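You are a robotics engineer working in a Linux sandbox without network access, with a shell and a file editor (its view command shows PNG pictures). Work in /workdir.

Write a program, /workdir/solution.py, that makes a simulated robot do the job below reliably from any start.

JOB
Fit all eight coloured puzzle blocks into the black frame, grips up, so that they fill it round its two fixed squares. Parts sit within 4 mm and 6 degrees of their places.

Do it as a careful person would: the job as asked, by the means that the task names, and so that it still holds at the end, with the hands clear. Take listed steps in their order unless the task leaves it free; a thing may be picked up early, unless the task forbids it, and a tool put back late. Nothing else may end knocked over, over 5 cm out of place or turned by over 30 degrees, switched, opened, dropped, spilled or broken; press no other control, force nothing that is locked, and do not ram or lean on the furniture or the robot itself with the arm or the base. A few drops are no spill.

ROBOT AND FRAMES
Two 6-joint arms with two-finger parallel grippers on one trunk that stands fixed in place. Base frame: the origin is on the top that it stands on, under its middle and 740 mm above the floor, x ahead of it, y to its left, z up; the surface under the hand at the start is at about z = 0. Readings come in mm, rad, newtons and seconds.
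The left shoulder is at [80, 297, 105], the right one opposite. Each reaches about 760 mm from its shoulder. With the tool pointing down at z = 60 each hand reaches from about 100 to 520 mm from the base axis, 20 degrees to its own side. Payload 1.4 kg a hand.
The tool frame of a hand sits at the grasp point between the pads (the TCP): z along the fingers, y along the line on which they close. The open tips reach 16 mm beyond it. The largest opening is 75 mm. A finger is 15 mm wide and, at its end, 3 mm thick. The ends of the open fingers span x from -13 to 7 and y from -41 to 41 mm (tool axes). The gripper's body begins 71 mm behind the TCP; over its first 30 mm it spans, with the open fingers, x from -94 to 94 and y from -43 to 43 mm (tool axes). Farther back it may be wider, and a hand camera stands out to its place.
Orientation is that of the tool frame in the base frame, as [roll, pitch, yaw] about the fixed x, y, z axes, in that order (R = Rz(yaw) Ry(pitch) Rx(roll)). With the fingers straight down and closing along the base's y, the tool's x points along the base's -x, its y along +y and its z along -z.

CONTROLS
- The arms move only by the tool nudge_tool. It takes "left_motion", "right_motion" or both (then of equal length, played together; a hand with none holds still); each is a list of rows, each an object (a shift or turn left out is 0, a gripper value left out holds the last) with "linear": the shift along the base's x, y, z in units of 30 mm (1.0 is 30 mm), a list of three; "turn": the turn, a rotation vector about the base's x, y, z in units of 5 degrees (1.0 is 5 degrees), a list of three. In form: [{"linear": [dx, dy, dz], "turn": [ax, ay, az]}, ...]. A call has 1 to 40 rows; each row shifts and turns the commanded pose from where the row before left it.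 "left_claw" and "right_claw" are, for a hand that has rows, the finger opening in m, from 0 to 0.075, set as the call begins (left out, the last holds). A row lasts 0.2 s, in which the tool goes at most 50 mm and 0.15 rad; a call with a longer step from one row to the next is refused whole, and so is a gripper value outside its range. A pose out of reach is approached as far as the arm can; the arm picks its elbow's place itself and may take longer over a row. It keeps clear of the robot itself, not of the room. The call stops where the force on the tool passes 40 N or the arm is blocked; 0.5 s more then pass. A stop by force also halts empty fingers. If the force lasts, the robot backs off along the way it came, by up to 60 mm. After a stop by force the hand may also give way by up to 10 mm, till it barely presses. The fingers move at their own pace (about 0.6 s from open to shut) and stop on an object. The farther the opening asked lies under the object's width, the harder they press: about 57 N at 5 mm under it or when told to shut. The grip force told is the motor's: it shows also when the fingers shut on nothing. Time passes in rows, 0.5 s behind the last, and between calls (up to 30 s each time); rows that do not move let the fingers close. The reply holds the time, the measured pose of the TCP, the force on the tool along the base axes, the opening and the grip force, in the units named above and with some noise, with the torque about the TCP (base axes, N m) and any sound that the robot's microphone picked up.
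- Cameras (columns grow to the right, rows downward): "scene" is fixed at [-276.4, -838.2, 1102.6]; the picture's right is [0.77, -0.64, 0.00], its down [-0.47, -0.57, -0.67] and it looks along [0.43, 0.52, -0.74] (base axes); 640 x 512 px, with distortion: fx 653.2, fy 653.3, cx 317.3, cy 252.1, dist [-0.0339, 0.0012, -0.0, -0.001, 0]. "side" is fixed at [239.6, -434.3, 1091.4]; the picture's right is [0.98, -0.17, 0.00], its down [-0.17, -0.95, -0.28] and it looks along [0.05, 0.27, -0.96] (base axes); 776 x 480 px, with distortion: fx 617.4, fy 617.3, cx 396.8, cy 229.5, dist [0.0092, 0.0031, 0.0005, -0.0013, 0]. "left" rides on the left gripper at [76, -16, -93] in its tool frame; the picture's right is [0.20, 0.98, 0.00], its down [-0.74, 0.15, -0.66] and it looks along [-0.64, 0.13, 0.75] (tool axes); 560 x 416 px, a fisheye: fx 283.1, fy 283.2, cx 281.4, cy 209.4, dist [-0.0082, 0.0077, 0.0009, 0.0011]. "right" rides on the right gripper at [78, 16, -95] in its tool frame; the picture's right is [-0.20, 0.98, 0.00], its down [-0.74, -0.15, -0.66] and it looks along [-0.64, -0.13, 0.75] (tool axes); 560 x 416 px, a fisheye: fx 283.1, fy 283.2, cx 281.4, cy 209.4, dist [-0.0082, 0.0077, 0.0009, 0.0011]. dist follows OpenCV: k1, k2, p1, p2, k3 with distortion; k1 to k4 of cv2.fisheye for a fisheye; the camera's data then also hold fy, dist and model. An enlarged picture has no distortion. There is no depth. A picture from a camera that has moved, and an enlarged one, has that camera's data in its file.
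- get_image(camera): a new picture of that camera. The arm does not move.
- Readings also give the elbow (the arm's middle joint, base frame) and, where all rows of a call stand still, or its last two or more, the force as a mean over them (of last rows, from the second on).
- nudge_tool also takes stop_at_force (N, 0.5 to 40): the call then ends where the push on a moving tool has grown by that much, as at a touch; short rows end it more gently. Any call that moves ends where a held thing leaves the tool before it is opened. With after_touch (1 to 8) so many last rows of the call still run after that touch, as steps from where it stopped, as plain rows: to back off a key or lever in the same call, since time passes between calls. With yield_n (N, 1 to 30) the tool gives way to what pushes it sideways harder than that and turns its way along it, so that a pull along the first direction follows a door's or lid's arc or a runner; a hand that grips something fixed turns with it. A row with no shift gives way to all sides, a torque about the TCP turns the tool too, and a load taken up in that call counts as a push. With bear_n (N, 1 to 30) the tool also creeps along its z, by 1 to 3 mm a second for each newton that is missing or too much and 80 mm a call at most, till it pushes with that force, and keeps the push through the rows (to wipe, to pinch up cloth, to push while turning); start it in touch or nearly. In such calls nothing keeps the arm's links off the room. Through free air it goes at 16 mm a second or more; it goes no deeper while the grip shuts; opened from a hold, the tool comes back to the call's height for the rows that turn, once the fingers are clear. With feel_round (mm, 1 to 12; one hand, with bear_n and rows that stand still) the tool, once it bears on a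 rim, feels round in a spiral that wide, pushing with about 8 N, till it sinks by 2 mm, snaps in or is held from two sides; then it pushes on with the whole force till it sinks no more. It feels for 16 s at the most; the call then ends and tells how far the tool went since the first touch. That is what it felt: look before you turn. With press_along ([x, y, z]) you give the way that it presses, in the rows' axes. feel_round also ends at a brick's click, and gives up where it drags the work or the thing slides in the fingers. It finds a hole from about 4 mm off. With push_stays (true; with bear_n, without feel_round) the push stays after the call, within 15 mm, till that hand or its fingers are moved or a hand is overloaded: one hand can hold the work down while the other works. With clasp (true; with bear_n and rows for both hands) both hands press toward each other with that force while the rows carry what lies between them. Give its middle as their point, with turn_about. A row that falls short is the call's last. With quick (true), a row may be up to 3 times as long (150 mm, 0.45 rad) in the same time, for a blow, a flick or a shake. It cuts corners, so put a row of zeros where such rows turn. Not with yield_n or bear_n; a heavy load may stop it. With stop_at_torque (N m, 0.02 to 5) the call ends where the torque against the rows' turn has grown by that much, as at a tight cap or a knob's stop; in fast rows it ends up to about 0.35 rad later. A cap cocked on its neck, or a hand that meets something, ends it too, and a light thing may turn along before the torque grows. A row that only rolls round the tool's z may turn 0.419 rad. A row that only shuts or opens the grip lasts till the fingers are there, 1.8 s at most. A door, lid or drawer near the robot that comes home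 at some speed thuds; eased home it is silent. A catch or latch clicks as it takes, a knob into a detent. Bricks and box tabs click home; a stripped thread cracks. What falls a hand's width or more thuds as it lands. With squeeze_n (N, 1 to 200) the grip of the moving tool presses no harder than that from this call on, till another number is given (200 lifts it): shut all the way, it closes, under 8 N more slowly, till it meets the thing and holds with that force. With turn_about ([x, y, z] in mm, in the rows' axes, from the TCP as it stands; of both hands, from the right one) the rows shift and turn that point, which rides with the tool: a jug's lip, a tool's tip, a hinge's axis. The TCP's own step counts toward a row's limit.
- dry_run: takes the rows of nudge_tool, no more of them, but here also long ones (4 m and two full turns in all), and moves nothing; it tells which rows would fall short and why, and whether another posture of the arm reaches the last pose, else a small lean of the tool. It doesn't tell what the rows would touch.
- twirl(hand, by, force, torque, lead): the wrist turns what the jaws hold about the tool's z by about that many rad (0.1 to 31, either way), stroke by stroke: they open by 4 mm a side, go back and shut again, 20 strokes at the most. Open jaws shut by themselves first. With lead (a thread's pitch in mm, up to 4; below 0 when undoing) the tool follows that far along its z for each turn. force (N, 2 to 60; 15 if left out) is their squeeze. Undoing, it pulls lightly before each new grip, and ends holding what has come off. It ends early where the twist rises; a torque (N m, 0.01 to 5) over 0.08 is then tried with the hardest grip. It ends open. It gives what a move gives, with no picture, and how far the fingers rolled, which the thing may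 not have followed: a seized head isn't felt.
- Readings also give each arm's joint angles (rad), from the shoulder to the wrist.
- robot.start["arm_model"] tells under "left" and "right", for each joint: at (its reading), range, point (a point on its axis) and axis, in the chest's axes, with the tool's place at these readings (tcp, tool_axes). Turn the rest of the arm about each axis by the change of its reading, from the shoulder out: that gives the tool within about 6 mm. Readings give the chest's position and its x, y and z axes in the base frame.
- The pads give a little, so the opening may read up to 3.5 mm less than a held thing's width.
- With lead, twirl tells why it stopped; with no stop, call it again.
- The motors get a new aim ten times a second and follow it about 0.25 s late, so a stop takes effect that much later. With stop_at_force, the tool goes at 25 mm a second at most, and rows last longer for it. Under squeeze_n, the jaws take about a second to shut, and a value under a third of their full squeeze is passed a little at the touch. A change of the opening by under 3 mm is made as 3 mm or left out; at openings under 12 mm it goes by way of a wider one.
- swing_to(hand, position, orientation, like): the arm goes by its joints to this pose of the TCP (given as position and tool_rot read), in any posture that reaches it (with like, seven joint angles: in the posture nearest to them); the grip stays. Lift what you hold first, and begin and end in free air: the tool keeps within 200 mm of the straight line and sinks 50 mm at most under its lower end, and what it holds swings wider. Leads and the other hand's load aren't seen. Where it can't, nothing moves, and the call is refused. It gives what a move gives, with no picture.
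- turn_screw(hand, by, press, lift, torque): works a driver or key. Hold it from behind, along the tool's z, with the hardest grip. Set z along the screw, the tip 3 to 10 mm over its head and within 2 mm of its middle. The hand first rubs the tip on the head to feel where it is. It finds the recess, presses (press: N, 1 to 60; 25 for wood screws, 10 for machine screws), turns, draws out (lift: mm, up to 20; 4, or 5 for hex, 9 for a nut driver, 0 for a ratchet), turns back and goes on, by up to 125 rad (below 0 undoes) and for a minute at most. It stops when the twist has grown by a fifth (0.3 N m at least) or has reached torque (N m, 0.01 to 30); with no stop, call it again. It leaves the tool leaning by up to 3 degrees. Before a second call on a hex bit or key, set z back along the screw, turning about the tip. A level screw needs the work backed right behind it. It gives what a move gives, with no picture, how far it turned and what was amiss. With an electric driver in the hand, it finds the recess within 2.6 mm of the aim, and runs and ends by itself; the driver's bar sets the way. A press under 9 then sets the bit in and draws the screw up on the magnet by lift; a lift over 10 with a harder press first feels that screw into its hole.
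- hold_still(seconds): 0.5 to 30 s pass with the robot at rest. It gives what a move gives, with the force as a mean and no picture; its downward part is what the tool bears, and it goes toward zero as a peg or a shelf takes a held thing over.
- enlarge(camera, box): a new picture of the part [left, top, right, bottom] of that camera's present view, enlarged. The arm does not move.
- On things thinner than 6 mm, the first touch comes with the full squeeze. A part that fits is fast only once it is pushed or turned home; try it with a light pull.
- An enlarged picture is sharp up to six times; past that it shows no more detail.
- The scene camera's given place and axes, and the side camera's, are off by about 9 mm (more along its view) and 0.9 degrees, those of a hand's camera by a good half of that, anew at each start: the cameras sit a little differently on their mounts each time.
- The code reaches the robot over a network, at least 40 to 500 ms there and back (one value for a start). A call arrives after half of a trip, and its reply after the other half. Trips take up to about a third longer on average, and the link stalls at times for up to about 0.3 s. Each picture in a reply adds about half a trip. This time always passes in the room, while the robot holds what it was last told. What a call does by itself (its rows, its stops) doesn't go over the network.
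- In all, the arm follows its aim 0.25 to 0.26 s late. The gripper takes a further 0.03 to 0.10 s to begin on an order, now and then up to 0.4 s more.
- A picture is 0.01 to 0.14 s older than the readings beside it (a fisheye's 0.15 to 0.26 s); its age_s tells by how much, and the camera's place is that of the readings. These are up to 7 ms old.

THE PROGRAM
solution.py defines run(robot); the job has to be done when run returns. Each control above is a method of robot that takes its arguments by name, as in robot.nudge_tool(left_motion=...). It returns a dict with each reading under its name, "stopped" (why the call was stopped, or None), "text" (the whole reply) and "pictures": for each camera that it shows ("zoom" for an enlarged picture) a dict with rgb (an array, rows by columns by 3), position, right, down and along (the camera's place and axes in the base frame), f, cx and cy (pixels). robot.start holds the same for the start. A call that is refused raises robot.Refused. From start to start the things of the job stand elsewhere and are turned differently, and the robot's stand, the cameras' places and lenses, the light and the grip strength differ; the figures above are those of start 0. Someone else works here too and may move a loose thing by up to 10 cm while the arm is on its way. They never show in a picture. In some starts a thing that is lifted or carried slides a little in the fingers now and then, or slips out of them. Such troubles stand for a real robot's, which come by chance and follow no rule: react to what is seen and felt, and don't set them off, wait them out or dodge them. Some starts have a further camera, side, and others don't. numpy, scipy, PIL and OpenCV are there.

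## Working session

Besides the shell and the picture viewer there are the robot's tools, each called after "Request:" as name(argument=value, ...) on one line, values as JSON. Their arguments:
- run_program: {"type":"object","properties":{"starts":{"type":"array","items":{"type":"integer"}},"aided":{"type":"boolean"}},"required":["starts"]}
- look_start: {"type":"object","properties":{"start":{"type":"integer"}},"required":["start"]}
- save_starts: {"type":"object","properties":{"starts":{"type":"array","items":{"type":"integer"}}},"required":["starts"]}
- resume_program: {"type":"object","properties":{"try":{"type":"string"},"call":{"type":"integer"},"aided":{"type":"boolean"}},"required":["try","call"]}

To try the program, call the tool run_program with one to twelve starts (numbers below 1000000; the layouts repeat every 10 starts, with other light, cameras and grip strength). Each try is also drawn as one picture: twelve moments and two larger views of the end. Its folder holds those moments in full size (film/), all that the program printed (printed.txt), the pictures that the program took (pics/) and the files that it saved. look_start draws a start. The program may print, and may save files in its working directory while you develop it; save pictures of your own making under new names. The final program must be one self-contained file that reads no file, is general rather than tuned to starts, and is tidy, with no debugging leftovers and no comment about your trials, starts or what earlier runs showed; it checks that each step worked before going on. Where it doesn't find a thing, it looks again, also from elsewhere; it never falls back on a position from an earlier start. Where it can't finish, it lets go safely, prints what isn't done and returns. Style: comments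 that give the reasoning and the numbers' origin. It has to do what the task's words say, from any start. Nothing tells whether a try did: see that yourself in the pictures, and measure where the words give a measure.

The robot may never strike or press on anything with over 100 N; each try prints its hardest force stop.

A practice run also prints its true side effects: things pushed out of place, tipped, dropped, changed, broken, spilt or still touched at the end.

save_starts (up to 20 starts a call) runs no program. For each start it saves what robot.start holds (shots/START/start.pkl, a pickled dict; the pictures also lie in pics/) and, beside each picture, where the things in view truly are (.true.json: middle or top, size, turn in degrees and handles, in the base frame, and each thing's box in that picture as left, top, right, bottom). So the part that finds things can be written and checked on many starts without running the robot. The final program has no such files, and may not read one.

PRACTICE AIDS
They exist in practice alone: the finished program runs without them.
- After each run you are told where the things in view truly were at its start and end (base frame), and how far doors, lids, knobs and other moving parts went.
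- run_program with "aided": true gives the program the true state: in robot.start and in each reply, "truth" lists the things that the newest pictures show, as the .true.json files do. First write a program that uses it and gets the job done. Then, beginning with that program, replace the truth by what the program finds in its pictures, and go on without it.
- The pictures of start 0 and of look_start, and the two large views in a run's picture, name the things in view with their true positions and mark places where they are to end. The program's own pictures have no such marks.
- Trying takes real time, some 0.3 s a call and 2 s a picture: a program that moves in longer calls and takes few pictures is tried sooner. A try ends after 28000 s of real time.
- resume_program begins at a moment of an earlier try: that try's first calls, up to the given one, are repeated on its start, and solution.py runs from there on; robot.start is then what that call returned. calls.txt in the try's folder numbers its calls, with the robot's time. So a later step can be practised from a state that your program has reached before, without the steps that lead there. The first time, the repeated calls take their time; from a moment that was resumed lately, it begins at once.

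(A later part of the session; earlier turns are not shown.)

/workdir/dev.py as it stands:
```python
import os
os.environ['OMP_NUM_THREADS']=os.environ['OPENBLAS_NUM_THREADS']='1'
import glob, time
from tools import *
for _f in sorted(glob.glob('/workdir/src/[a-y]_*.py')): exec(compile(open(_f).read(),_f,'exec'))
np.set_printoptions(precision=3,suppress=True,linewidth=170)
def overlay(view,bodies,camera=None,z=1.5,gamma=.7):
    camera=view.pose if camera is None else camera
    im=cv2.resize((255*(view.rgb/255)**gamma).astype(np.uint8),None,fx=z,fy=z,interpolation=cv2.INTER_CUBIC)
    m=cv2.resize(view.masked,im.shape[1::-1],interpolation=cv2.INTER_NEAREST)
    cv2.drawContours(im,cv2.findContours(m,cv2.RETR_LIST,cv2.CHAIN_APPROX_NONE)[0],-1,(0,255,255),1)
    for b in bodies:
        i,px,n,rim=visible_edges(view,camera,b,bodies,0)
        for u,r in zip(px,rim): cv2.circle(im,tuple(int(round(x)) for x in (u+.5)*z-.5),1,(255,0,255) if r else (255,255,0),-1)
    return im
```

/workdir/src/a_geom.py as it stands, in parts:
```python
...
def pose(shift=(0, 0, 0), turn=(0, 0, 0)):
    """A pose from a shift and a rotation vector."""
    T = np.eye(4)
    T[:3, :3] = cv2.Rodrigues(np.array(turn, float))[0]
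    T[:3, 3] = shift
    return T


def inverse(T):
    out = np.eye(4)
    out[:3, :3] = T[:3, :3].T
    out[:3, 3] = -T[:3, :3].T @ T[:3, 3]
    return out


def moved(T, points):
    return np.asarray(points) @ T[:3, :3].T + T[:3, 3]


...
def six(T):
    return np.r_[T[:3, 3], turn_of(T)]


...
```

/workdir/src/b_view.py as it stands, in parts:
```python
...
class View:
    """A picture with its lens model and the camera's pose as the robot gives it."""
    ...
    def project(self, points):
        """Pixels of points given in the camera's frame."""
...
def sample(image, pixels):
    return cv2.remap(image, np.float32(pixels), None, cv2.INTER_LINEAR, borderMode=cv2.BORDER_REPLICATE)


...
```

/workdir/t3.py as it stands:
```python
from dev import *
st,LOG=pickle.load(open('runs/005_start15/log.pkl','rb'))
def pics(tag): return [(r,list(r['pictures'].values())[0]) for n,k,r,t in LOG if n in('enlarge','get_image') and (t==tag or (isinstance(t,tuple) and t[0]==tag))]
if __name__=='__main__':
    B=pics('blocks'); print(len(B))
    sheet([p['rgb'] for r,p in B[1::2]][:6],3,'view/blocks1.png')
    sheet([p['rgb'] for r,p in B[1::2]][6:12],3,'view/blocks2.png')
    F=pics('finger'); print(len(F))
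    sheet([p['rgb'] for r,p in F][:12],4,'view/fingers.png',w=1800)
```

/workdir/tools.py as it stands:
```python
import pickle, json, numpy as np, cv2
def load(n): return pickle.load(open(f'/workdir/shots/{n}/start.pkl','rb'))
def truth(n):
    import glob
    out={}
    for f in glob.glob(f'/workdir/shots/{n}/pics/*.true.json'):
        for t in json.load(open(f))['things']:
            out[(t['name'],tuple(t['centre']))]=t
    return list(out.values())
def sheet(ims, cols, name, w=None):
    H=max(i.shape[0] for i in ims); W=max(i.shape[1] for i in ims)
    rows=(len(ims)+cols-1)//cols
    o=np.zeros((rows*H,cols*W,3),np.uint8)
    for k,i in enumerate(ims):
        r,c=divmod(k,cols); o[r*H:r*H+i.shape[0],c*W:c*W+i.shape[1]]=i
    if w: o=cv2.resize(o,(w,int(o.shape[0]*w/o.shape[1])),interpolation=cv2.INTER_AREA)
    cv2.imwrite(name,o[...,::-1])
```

```bash
cd /workdir; cat > t6.py <<'E'
from t3 import *
F=pics('finger')
def toolpose(r):
    T=pose(r['right_position']); T[:3,:3]=Rotation.from_euler('xyz',r['right_tool_rot']).as_matrix(); return T
ims=[]
for k in (1,3,5,6,8,10):
    r,p=F[k]; v=View(p); print(k,list(r.keys())[:4], r.get('right_grip_width'))
    if 'right_position' in r: print(six(inverse(toolpose(r))@v.pose))
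    ims.append((255*(v.rgb/255)**.5).astype(np.uint8))
sheet(ims,3,'view/fingers.png')
for n in range(20):
    s=load(n); v=View(s['pictures']['right']); print(n,six(inverse(toolpose(s))@v.pose),v.focal,v.centre)
E
python t6.py
```

```text
1 ['stopped', 'text', '2.14 times; it has an f, cx and cy of its own', 'truth'] None
3 ['stopped', 'text', '2.14 times; it has an f, cx and cy of its own', 'truth'] None
5 ['stopped', 'text', '2.14 times; it has an f, cx and cy of its own', 'truth'] None
6 ['stopped', 'text', '5.39 times; it has an f, cx and cy of its own', 'truth'] None
8 ['stopped', 'text', '2.14 times; it has an f, cx and cy of its own', 'truth'] None
10 ['stopped', 'text', '2.14 times; it has an f, cx and cy of its own', 'truth'] None
0 [ 77.723  16.263 -94.809  -0.514  -0.633   1.69 ] [283.1 283.2] [281.4 209.4]
1 [ 78.047  15.669 -94.826  -0.515  -0.632   1.692] [283.1 283.2] [281.4 209.4]
2 [ 78.19   16.645 -95.009  -0.515  -0.63    1.692] [283.1 283.2] [281.4 209.4]
3 [ 77.853  15.929 -94.977  -0.515  -0.635   1.69 ] [283.1 283.2] [281.4 209.4]
4 [ 77.865  16.639 -94.764  -0.514  -0.635   1.69 ] [283.1 283.2] [281.4 209.4]
5 [ 78.18   16.235 -94.98   -0.515  -0.63    1.69 ] [283.1 283.2] [281.4 209.4]
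6 [ 77.825  16.086 -95.199  -0.515  -0.632   1.69 ] [283.1 283.2] [281.4 209.4]
7 [ 77.771  16.184 -94.996  -0.517  -0.633   1.688] [283.1 283.2] [281.4 209.4]
8 [ 78.224  16.451 -94.869  -0.515  -0.633   1.688] [283.1 283.2] [281.4 209.4]
9 [ 77.955  15.736 -94.883  -0.516  -0.632   1.689] [283.1 283.2] [281.4 209.4]
10 [ 77.919  16.059 -94.609  -0.516  -0.634   1.688] [283.1 283.2] [281.4 209.4]
11 [ 77.547  15.562 -94.736  -0.514  -0.633   1.688] [283.1 283.2] [281.4 209.4]
12 [ 77.482  16.357 -95.047  -0.515  -0.634   1.69 ] [283.1 283.2] [281.4 209.4]
13 [ 78.454  16.222 -94.862  -0.514  -0.633   1.691] [283.1 283.2] [281.4 209.4]
14 [ 78.059  15.938 -94.77   -0.515  -0.635   1.692] [283.1 283.2] [281.4 209.4]
15 [ 78.077  16.231 -94.866  -0.514  -0.632   1.692] [283.1 283.2] [281.4 209.4]
16 [ 77.618  15.782 -94.908  -0.513  -0.633   1.69 ] [283.1 283.2] [281.4 209.4]
17 [ 78.169  15.789 -95.022  -0.517  -0.631   1.691] [283.1 283.2] [281.4 209.4]
18 [ 77.523  16.256 -94.882  -0.512  -0.634   1.688] [283.1 283.2] [281.4 209.4]
19 [ 77.555  15.938 -94.787  -0.515  -0.633   1.689] [283.1 283.2] [281.4 209.4]
```

View /workdir/view/fingers.png

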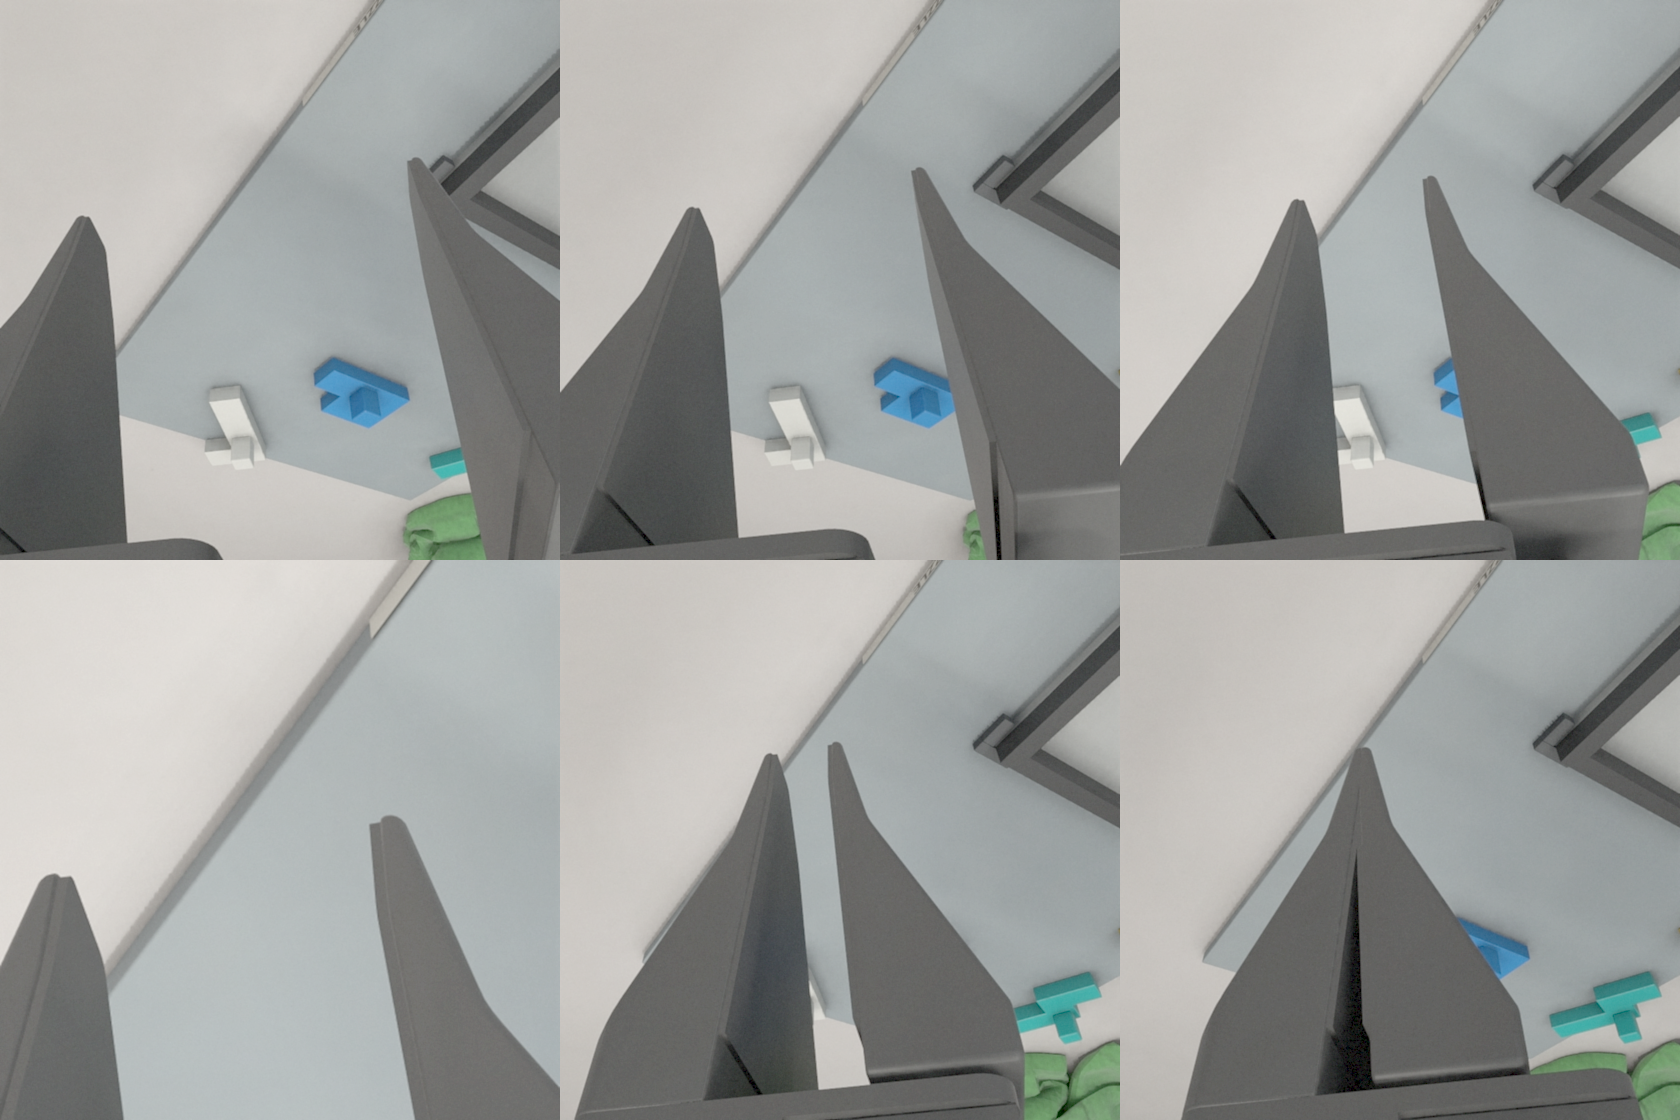

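```bash
cd /workdir; cat > t7.py <<'E'
from t3 import *
from scipy.optimize import least_squares
def toolpose(r,s='right'):
    T=pose(r[s+'_position']); T[:3,:3]=Rotation.from_euler('xyz',r[s+'_tool_rot']).as_matrix(); return T
NOM=pose([77.9,16.05,-94.9],[-.515,-.633,1.69])
def tips(v,o,mount,reach=14):
    out=[]
    g=v.rgb.max(2)
    for sg in (-1,1):
        # rectify onto plane x=0 of the tool
        ys,zs=np.meshgrid(np.arange(-reach,reach,.1),np.arange(-22,22,.1))
        P=np.stack([0*ys,ys+sg*(o/2+1.5),16-zs],-1)
        im=sample(g,v.project(moved(inverse(mount),P)))
        th=(np.percentile(im,2)*.5+np.percentile(im,75)*.5)
        n,lab,s,c=cv2.connectedComponentsWithStats((im<th).astype(np.uint8))
        k=np.bincount(lab[-1][lab[-1]>0]).argmax() if (lab[-1]>0).any() else 1
        r,cc=np.nonzero(lab==k); top=r<r.min()+15
        p=P[r.min(),int(round(cc[top].mean()))]
        out.append(v.project(moved(inverse(mount),p)))
    return np.array(out)
if __name__=='__main__':
    ims=[];res=[]
    for n in range(20):
        s=load(n); v=View(s['pictures']['right']); t=tips(v,74.9,NOM)
        f=lambda x:(v.project(moved(inverse(NOM),np.array([[0,-39,16],[0,39,16]])+x))-t).ravel()
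        r=least_squares(f,np.zeros(3)); print(n,r.x,r.fun); res.append((r.x,np.abs(r.fun).max()))
        im=v.rgb.astype(np.uint8).copy()
        for u in t: cv2.circle(im,tuple(u.round().astype(int)),2,(255,0,0),-1)
        ims.append(im[120:260,160:400])
    ok=np.array([x for x,e in res if e<1.5]); print(len(ok),np.median(ok,0),ok.mean(0),ok.std(0))
    sheet(ims,5,'view/tips.png')
    F=pics('finger'); D=[]
    for k,o in ((1,75),(3,50),(5,28),(8,12)):
        v=View(F[k][1]); D.append((v,o,tips(v,o,NOM,5.5 if o==12 else 12)))
    print([r['right_grip_width'] for n,k,r,t in LOG if t=='finger' and n=='nudge_tool'])
E
python t7.py
```

```text
0 [16.18   4.365 -9.491] [-1.019 -4.881  0.638  4.618]
1 [10.647 -0.565  0.37 ] [ 0.04   0.19  -0.026 -0.178]
2 [ 9.029  0.321 -2.026] [ 1.772  8.739 -1.19  -8.218]
3 [-2.873 -6.232  5.573] [ 0.055  0.29  -0.041 -0.27 ]
4 [-10.611 -12.774  27.605] [-0.55  -2.748  0.403  2.575]
5 [5.58  3.122 5.244] [-0.02  -0.099  0.014  0.095]
6 [ 4.334 -4.425  7.208] [ 0.214  1.043 -0.146 -0.977]
7 [ 6.499 -4.71  -4.67 ] [-0. -0.  0. -0.]
8 [10.243  8.191 -7.598] [-0.526 -2.71   0.363  2.597]
9 [ 7.205  3.149 -1.394] [-0.052 -0.261  0.036  0.248]
10 [ 15.618   4.812 -12.825] [-1.654 -8.151  1.073  7.696]
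11 [ -1.624 -11.434  12.036] [-0.064 -0.316  0.045  0.292]
12 [ 5.604 -0.182  7.678] [ 0.927  4.507 -0.62  -4.267]
13 [ 7.523 -0.835 -0.808] [-0.031 -0.155  0.021  0.145]
14 [ -3.913 -13.63   22.62 ] [-0.855 -4.095  0.598  3.815]
15 [ 0.852 -6.748  3.451] [-0.043 -0.223  0.031  0.207]
16 [-10.286  -8.858  22.053] [-0.148 -0.765  0.111  0.719]
17 [ 4.427 -3.143  3.412] [-0.  0. -0.  0.]
18 [13.559  6.845 -9.949] [-0.316 -1.583  0.209  1.508]
19 [ 7.517  1.215 -5.3  ] [ 0.064  0.328 -0.045 -0.308]
12 [ 5.004 -3.784  3.432] [ 3.317 -3.289  3.931] [5.594 4.45  7.26 ]
[75.0, 50.0, 28.0, 12.0, 0.0, 28.0, 28.0, 28.0, 74.8]
```

View /workdir/view/tips.png

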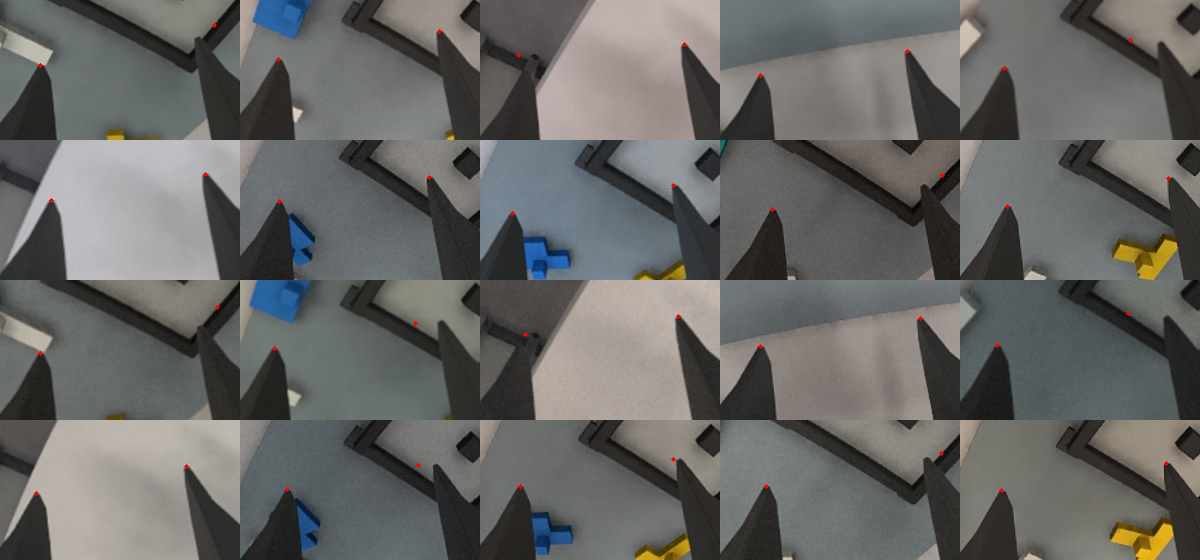

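```bash
cd /workdir; cat > t8.py <<'E'
from t7 import *
F=pics('finger'); D=[]
for k,o in ((1,75),(3,50),(5,28)):
    v=View(F[k][1]); D.append((v,o,tips(v,o,pose([0,6.7,0])@NOM,10)))
def f(x):
    M=pose(x[:3])@NOM@pose(turn=[0,0,x[3]])
    return np.concatenate([(v.project(moved(inverse(M),np.array([[3,-o/2-1.6,16],[3,o/2+1.6,16]])))-t).ravel() for v,o,t in D])
r=least_squares(f,np.zeros(4)); print(r.x,r.fun); M=pose(r.x[:3])@NOM@pose(turn=[0,0,r.x[3]])
def grid(im,a0,b0,s):
    im=(255*(np.clip(im/160,0,1))**.6).astype(np.uint8)
    for a in range(-100,101,10):
        c=(255,0,0) if a==0 else (0,120,255)
        im[::4,int((a-a0)*s)%im.shape[1] if 0<=(a-a0)*s<im.shape[1] else 0]=c
        im[int((b0-a)*s) if 0<=(b0-a)*s<im.shape[0] else 0,::4]=c
    return im
ims=[]; s=8
for k,o in ((1,75),(0,75)):
    v=View(F[k][1]); xs,zs=np.meshgrid(np.arange(-50,40,1/s),np.arange(25,-85,-1/s))
    ims.append(grid(sample(v.rgb,v.project(moved(inverse(M),np.stack([xs,0*xs-o/2,zs],-1)))),-50,25,s))
sheet(ims,2,'view/fingers.png'); pickle.dump(M,open('M15.pkl','wb'))
E
python t8.py
```

```text
[ 0.624  5.474 -0.898  0.003] [-1.763  0.251 -7.11   1.021 -0.783  0.186  5.581 -0.76   0.16  -0.098  3.906 -0.599]
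```

View /workdir/view/fingers.png

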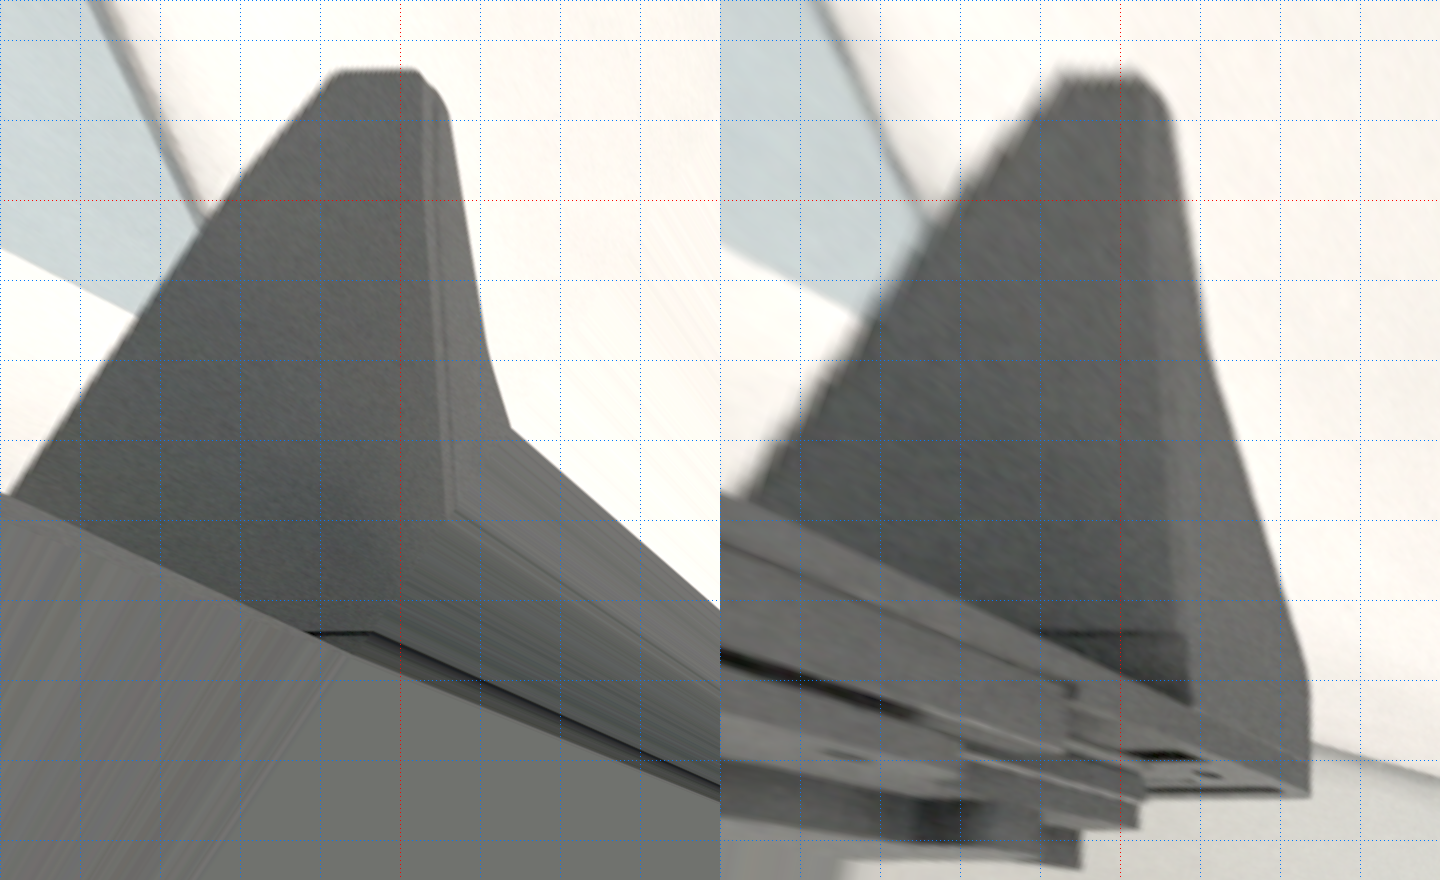

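```bash
cd /workdir; cat > t8.py <<'E'
from t7 import *
F=pics('finger'); D=[]
for k,o in ((1,75),(3,50),(5,28)):
    v=View(F[k][1]); D.append((v,o,tips(v,o,pose([0,6.7,0])@NOM,10)))
def f(x):
    M=pose(x[:3])@NOM@pose(turn=[0,0,x[3]])
    return np.delete(np.concatenate([(v.project(moved(inverse(M),np.array([[5.5,-o/2-x[4],16],[5.5,o/2+x[4],16]])))-t).ravel() for v,o,t in D]),[2,3])
r=least_squares(f,np.zeros(5)); print(r.x,r.fun); M=pose(r.x[:3])@NOM@pose(turn=[0,0,r.x[3]])
def grid(im,a0,b0,s):
    im=(255*(np.clip(im/160,0,1))**.6).astype(np.uint8)
    for a in range(-100,101,10):
        c=(255,0,0) if a==0 else (0,120,255)
        im[::4,int((a-a0)*s)%im.shape[1] if 0<=(a-a0)*s<im.shape[1] else 0]=c
        im[int((b0-a)*s) if 0<=(b0-a)*s<im.shape[0] else 0,::4]=c
    return im
ims=[]; s=8
for k,o in ((5,28),(4,28)):
    v=View(F[k][1]); ys,zs=np.meshgrid(np.arange(-50,50,1/s),np.arange(25,-85,-1/s))
    ims.append(grid(sample(v.rgb,v.project(moved(inverse(M),np.stack([5.5+.055*(16-zs),ys,zs],-1)))),-50,25,s))
for k,o in ((1,75),(0,75)):
    v=View(F[k][1]); xs,zs=np.meshgrid(np.arange(-50,40,1/s),np.arange(25,-85,-1/s))
    ims.append(grid(sample(v.rgb,v.project(moved(inverse(M),np.stack([xs,0*xs-o/2,zs],-1)))),-50,25,s))
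sheet(ims,2,'view/fingers.png'); pickle.dump(M,open('M15.pkl','wb'))
E
python t8.py
```

```text
[ 4.852  6.46  -3.488  0.003  1.522] [ 0.127 -0.017 -0.016  0.074  0.22   0.012 -0.107 -0.067 -0.223 -0.002]
```

View /workdir/view/fingers.png

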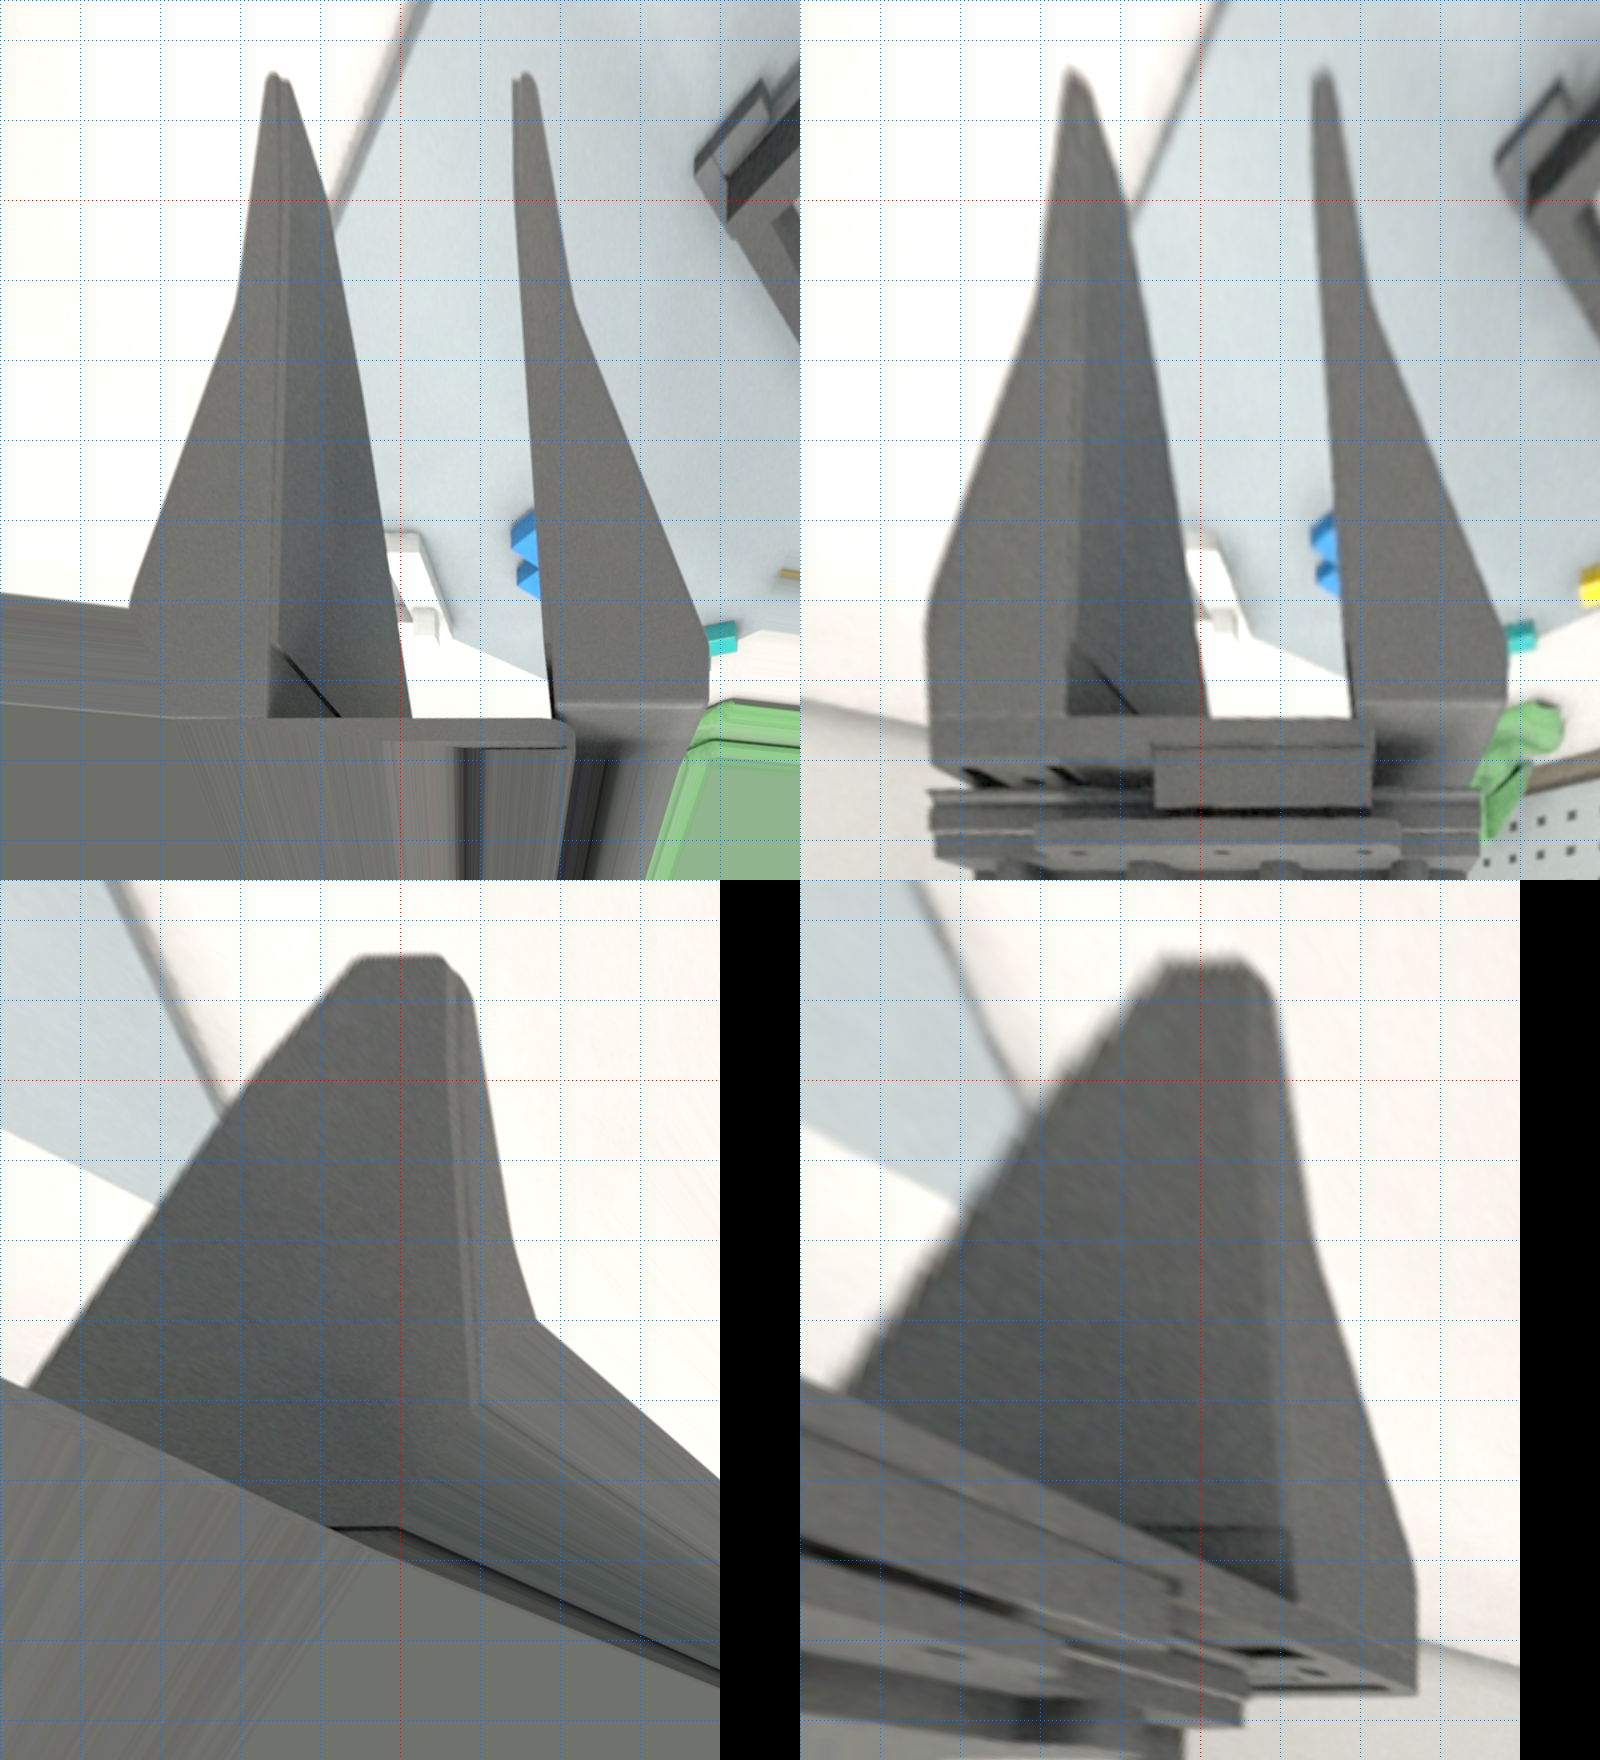

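```bash
cd /workdir; cat > t9.py <<'E'
from dev import *
ims=[]
for n in range(20):
    s=load(n)
    T=[t for t in truth(n) if t['name']=='puzzle block']
    for cam in ('scene','right'):
        import json
        th=json.load(open(glob.glob(f'shots/{n}/pics/*{cam}.true.json')[0]))['things']
        v=View(s['pictures'][cam]); best=None
        for t in th:
            if t['name']!='puzzle block': continue
            l,tp,r,b=[int(x) for x in t['box']]
            c=v.rgb[max(tp,0):b+1,max(l,0):r+1]
            if c.size==0: continue
            sat=((c.max(2)-c.min(2))/(c.max(2)+1)>.45).mean()
            if sat<.02 and np.percentile(c.min(2),90)>100 and (best is None or sat<best[0]): best=(sat,((l+r)/2,(tp+b)/2))
        if best:
            w=60 if cam=='scene' else 120
            ims.append(cv2.resize(cv2.getRectSubPix(v.rgb.astype(np.uint8),(w,w),best[1]),(200,200),interpolation=cv2.INTER_CUBIC))
sheet(ims,8,'view/white.png')
E
python t9.py
```

```text
Traceback (most recent call last):
  File "/workdir/t9.py", line 12, in <module>
    l,tp,r,b=[int(x) for x in t['box']]
                              ~^^^^^^^
KeyError: 'box'
```

View /workdir/view/white.png

```text
The path /workdir/view/white.png does not exist. Please provide a valid path.
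```

```bash
cd /workdir; ls shots/0/pics; python -c "
import json,glob
th=json.load(open(glob.glob('shots/0/pics/*scene.true.json')[0])); print({k:v for k,v in th.items() if k!='things'}); [print(t) for t in th['things']]"
```

```text
000_left.json
000_left.png
000_left.true.json
000_right.json
000_right.png
000_right.true.json
000_scene.json
000_scene.png
000_scene.true.json
000_side.json
000_side.png
000_side.true.json
{'time_s': 0.0}
{'name': 'puzzle block', 'centre': [173.0, 62.0, 19.0], 'size': [39.0, 79.0, 28.0], 'yaw': -70.0, 'tilt': 16, 'foot_top_z': [0.0, 37.0], 'box': [198, 253, 228, 280]}
{'name': 'puzzle block', 'centre': [469.0, -132.0, 22.0], 'size': [59.0, 59.0, 28.0], 'yaw': 59.0, 'tilt': 0, 'foot_top_z': [8.0, 36.0], 'box': [359, 238, 384, 263]}
{'name': 'puzzle block', 'centre': [319.0, -368.0, 22.0], 'size': [59.0, 39.0, 28.0], 'yaw': -107.0, 'tilt': 0, 'foot_top_z': [8.0, 36.0], 'box': [382, 337, 409, 368]}
{'name': 'puzzle block', 'centre': [93.0, -161.0, 21.0], 'size': [39.0, 59.0, 28.0], 'yaw': 99.0, 'tilt': 12, 'foot_top_z': [0.0, 42.0], 'box': [227, 331, 262, 365]}
{'name': 'puzzle block', 'centre': [588.0, -319.0, 22.0], 'size': [59.0, 59.0, 28.0], 'yaw': -7.0, 'tilt': 0, 'foot_top_z': [8.0, 36.0], 'box': [456, 260, 488, 288]}
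{'name': 'puzzle block', 'centre': [406.0, -385.0, 22.0], 'size': [79.0, 39.0, 28.0], 'yaw': -137.0, 'tilt': 0, 'foot_top_z': [8.0, 36.0], 'box': [424, 318, 444, 353]}
{'name': 'puzzle block', 'centre': [291.0, 15.0, 22.0], 'size': [59.0, 59.0, 28.0], 'yaw': -53.0, 'tilt': 0, 'foot_top_z': [8.0, 36.0], 'box': [253, 242, 285, 265]}
{'name': 'puzzle block', 'centre': [632.0, -471.0, 20.0], 'size': [79.0, 39.0, 28.0], 'yaw': 18.0, 'tilt': 15, 'foot_top_z': [-3.0, 43.0], 'box': [526, 286, 549, 321]}
{'name': 'puzzle frame', 'centre': [378.0, -237.0, 16.0], 'size': [161.0, 141.0, 16.0], 'yaw': -45.0, 'tilt': 0, 'foot_top_z': [8.0, 24.0], 'box': [334, 269, 412, 329]}
{'name': 'puzzle board', 'centre': [378.0, -237.0, 7.0], 'size': [670.0, 280.0, 13.0], 'yaw': -45.0, 'tilt': 0, 'foot_top_z': [0.0, 13.0], 'box': [206, 245, 542, 368]}
{'name': 'orange t-shirt', 'centre': [307.0, 210.0, 35.0], 'corners': [[223.0, 265.0, 9.0], [202.0, 167.0, 19.0], [399.0, 138.0, 9.0], [426.0, 233.0, 10.0]], 'top_z': 122.0, 'own_corners': [[247.0, 164.0, 2.0], [295.0, 227.0, 2.0], [392.0, 148.0, 1.0], [209.0, 229.0, 1.0]], 'lies_open': 0.17, 'neck': [412.0, 229.0, 2.0], 'box': [177, 158, 274, 236]}
{'name': 'green t-shirt', 'centre': [828.0, -309.0, 38.0], 'corners': [[726.0, -244.0, 9.0], [754.0, -376.0, 2.0], [918.0, -356.0, 12.0], [881.0, -239.0, 17.0]], 'top_z': 117.0, 'own_corners': [[884.0, -333.0, 2.0], [820.0, -321.0, 1.0], [771.0, -227.0, 1.0], [852.0, -259.0, 1.0]], 'lies_open': 0.16, 'neck': [812.0, -285.0, 64.0], 'box': [481, 176, 572, 254]}
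```

```bash
cd /workdir; sed -i "s/if t\['name'\]!='puzzle block': continue/if t['name']!='puzzle block' or 'box' not in t: continue/" t9.py; python t9.py
```

```text
(no output)
```

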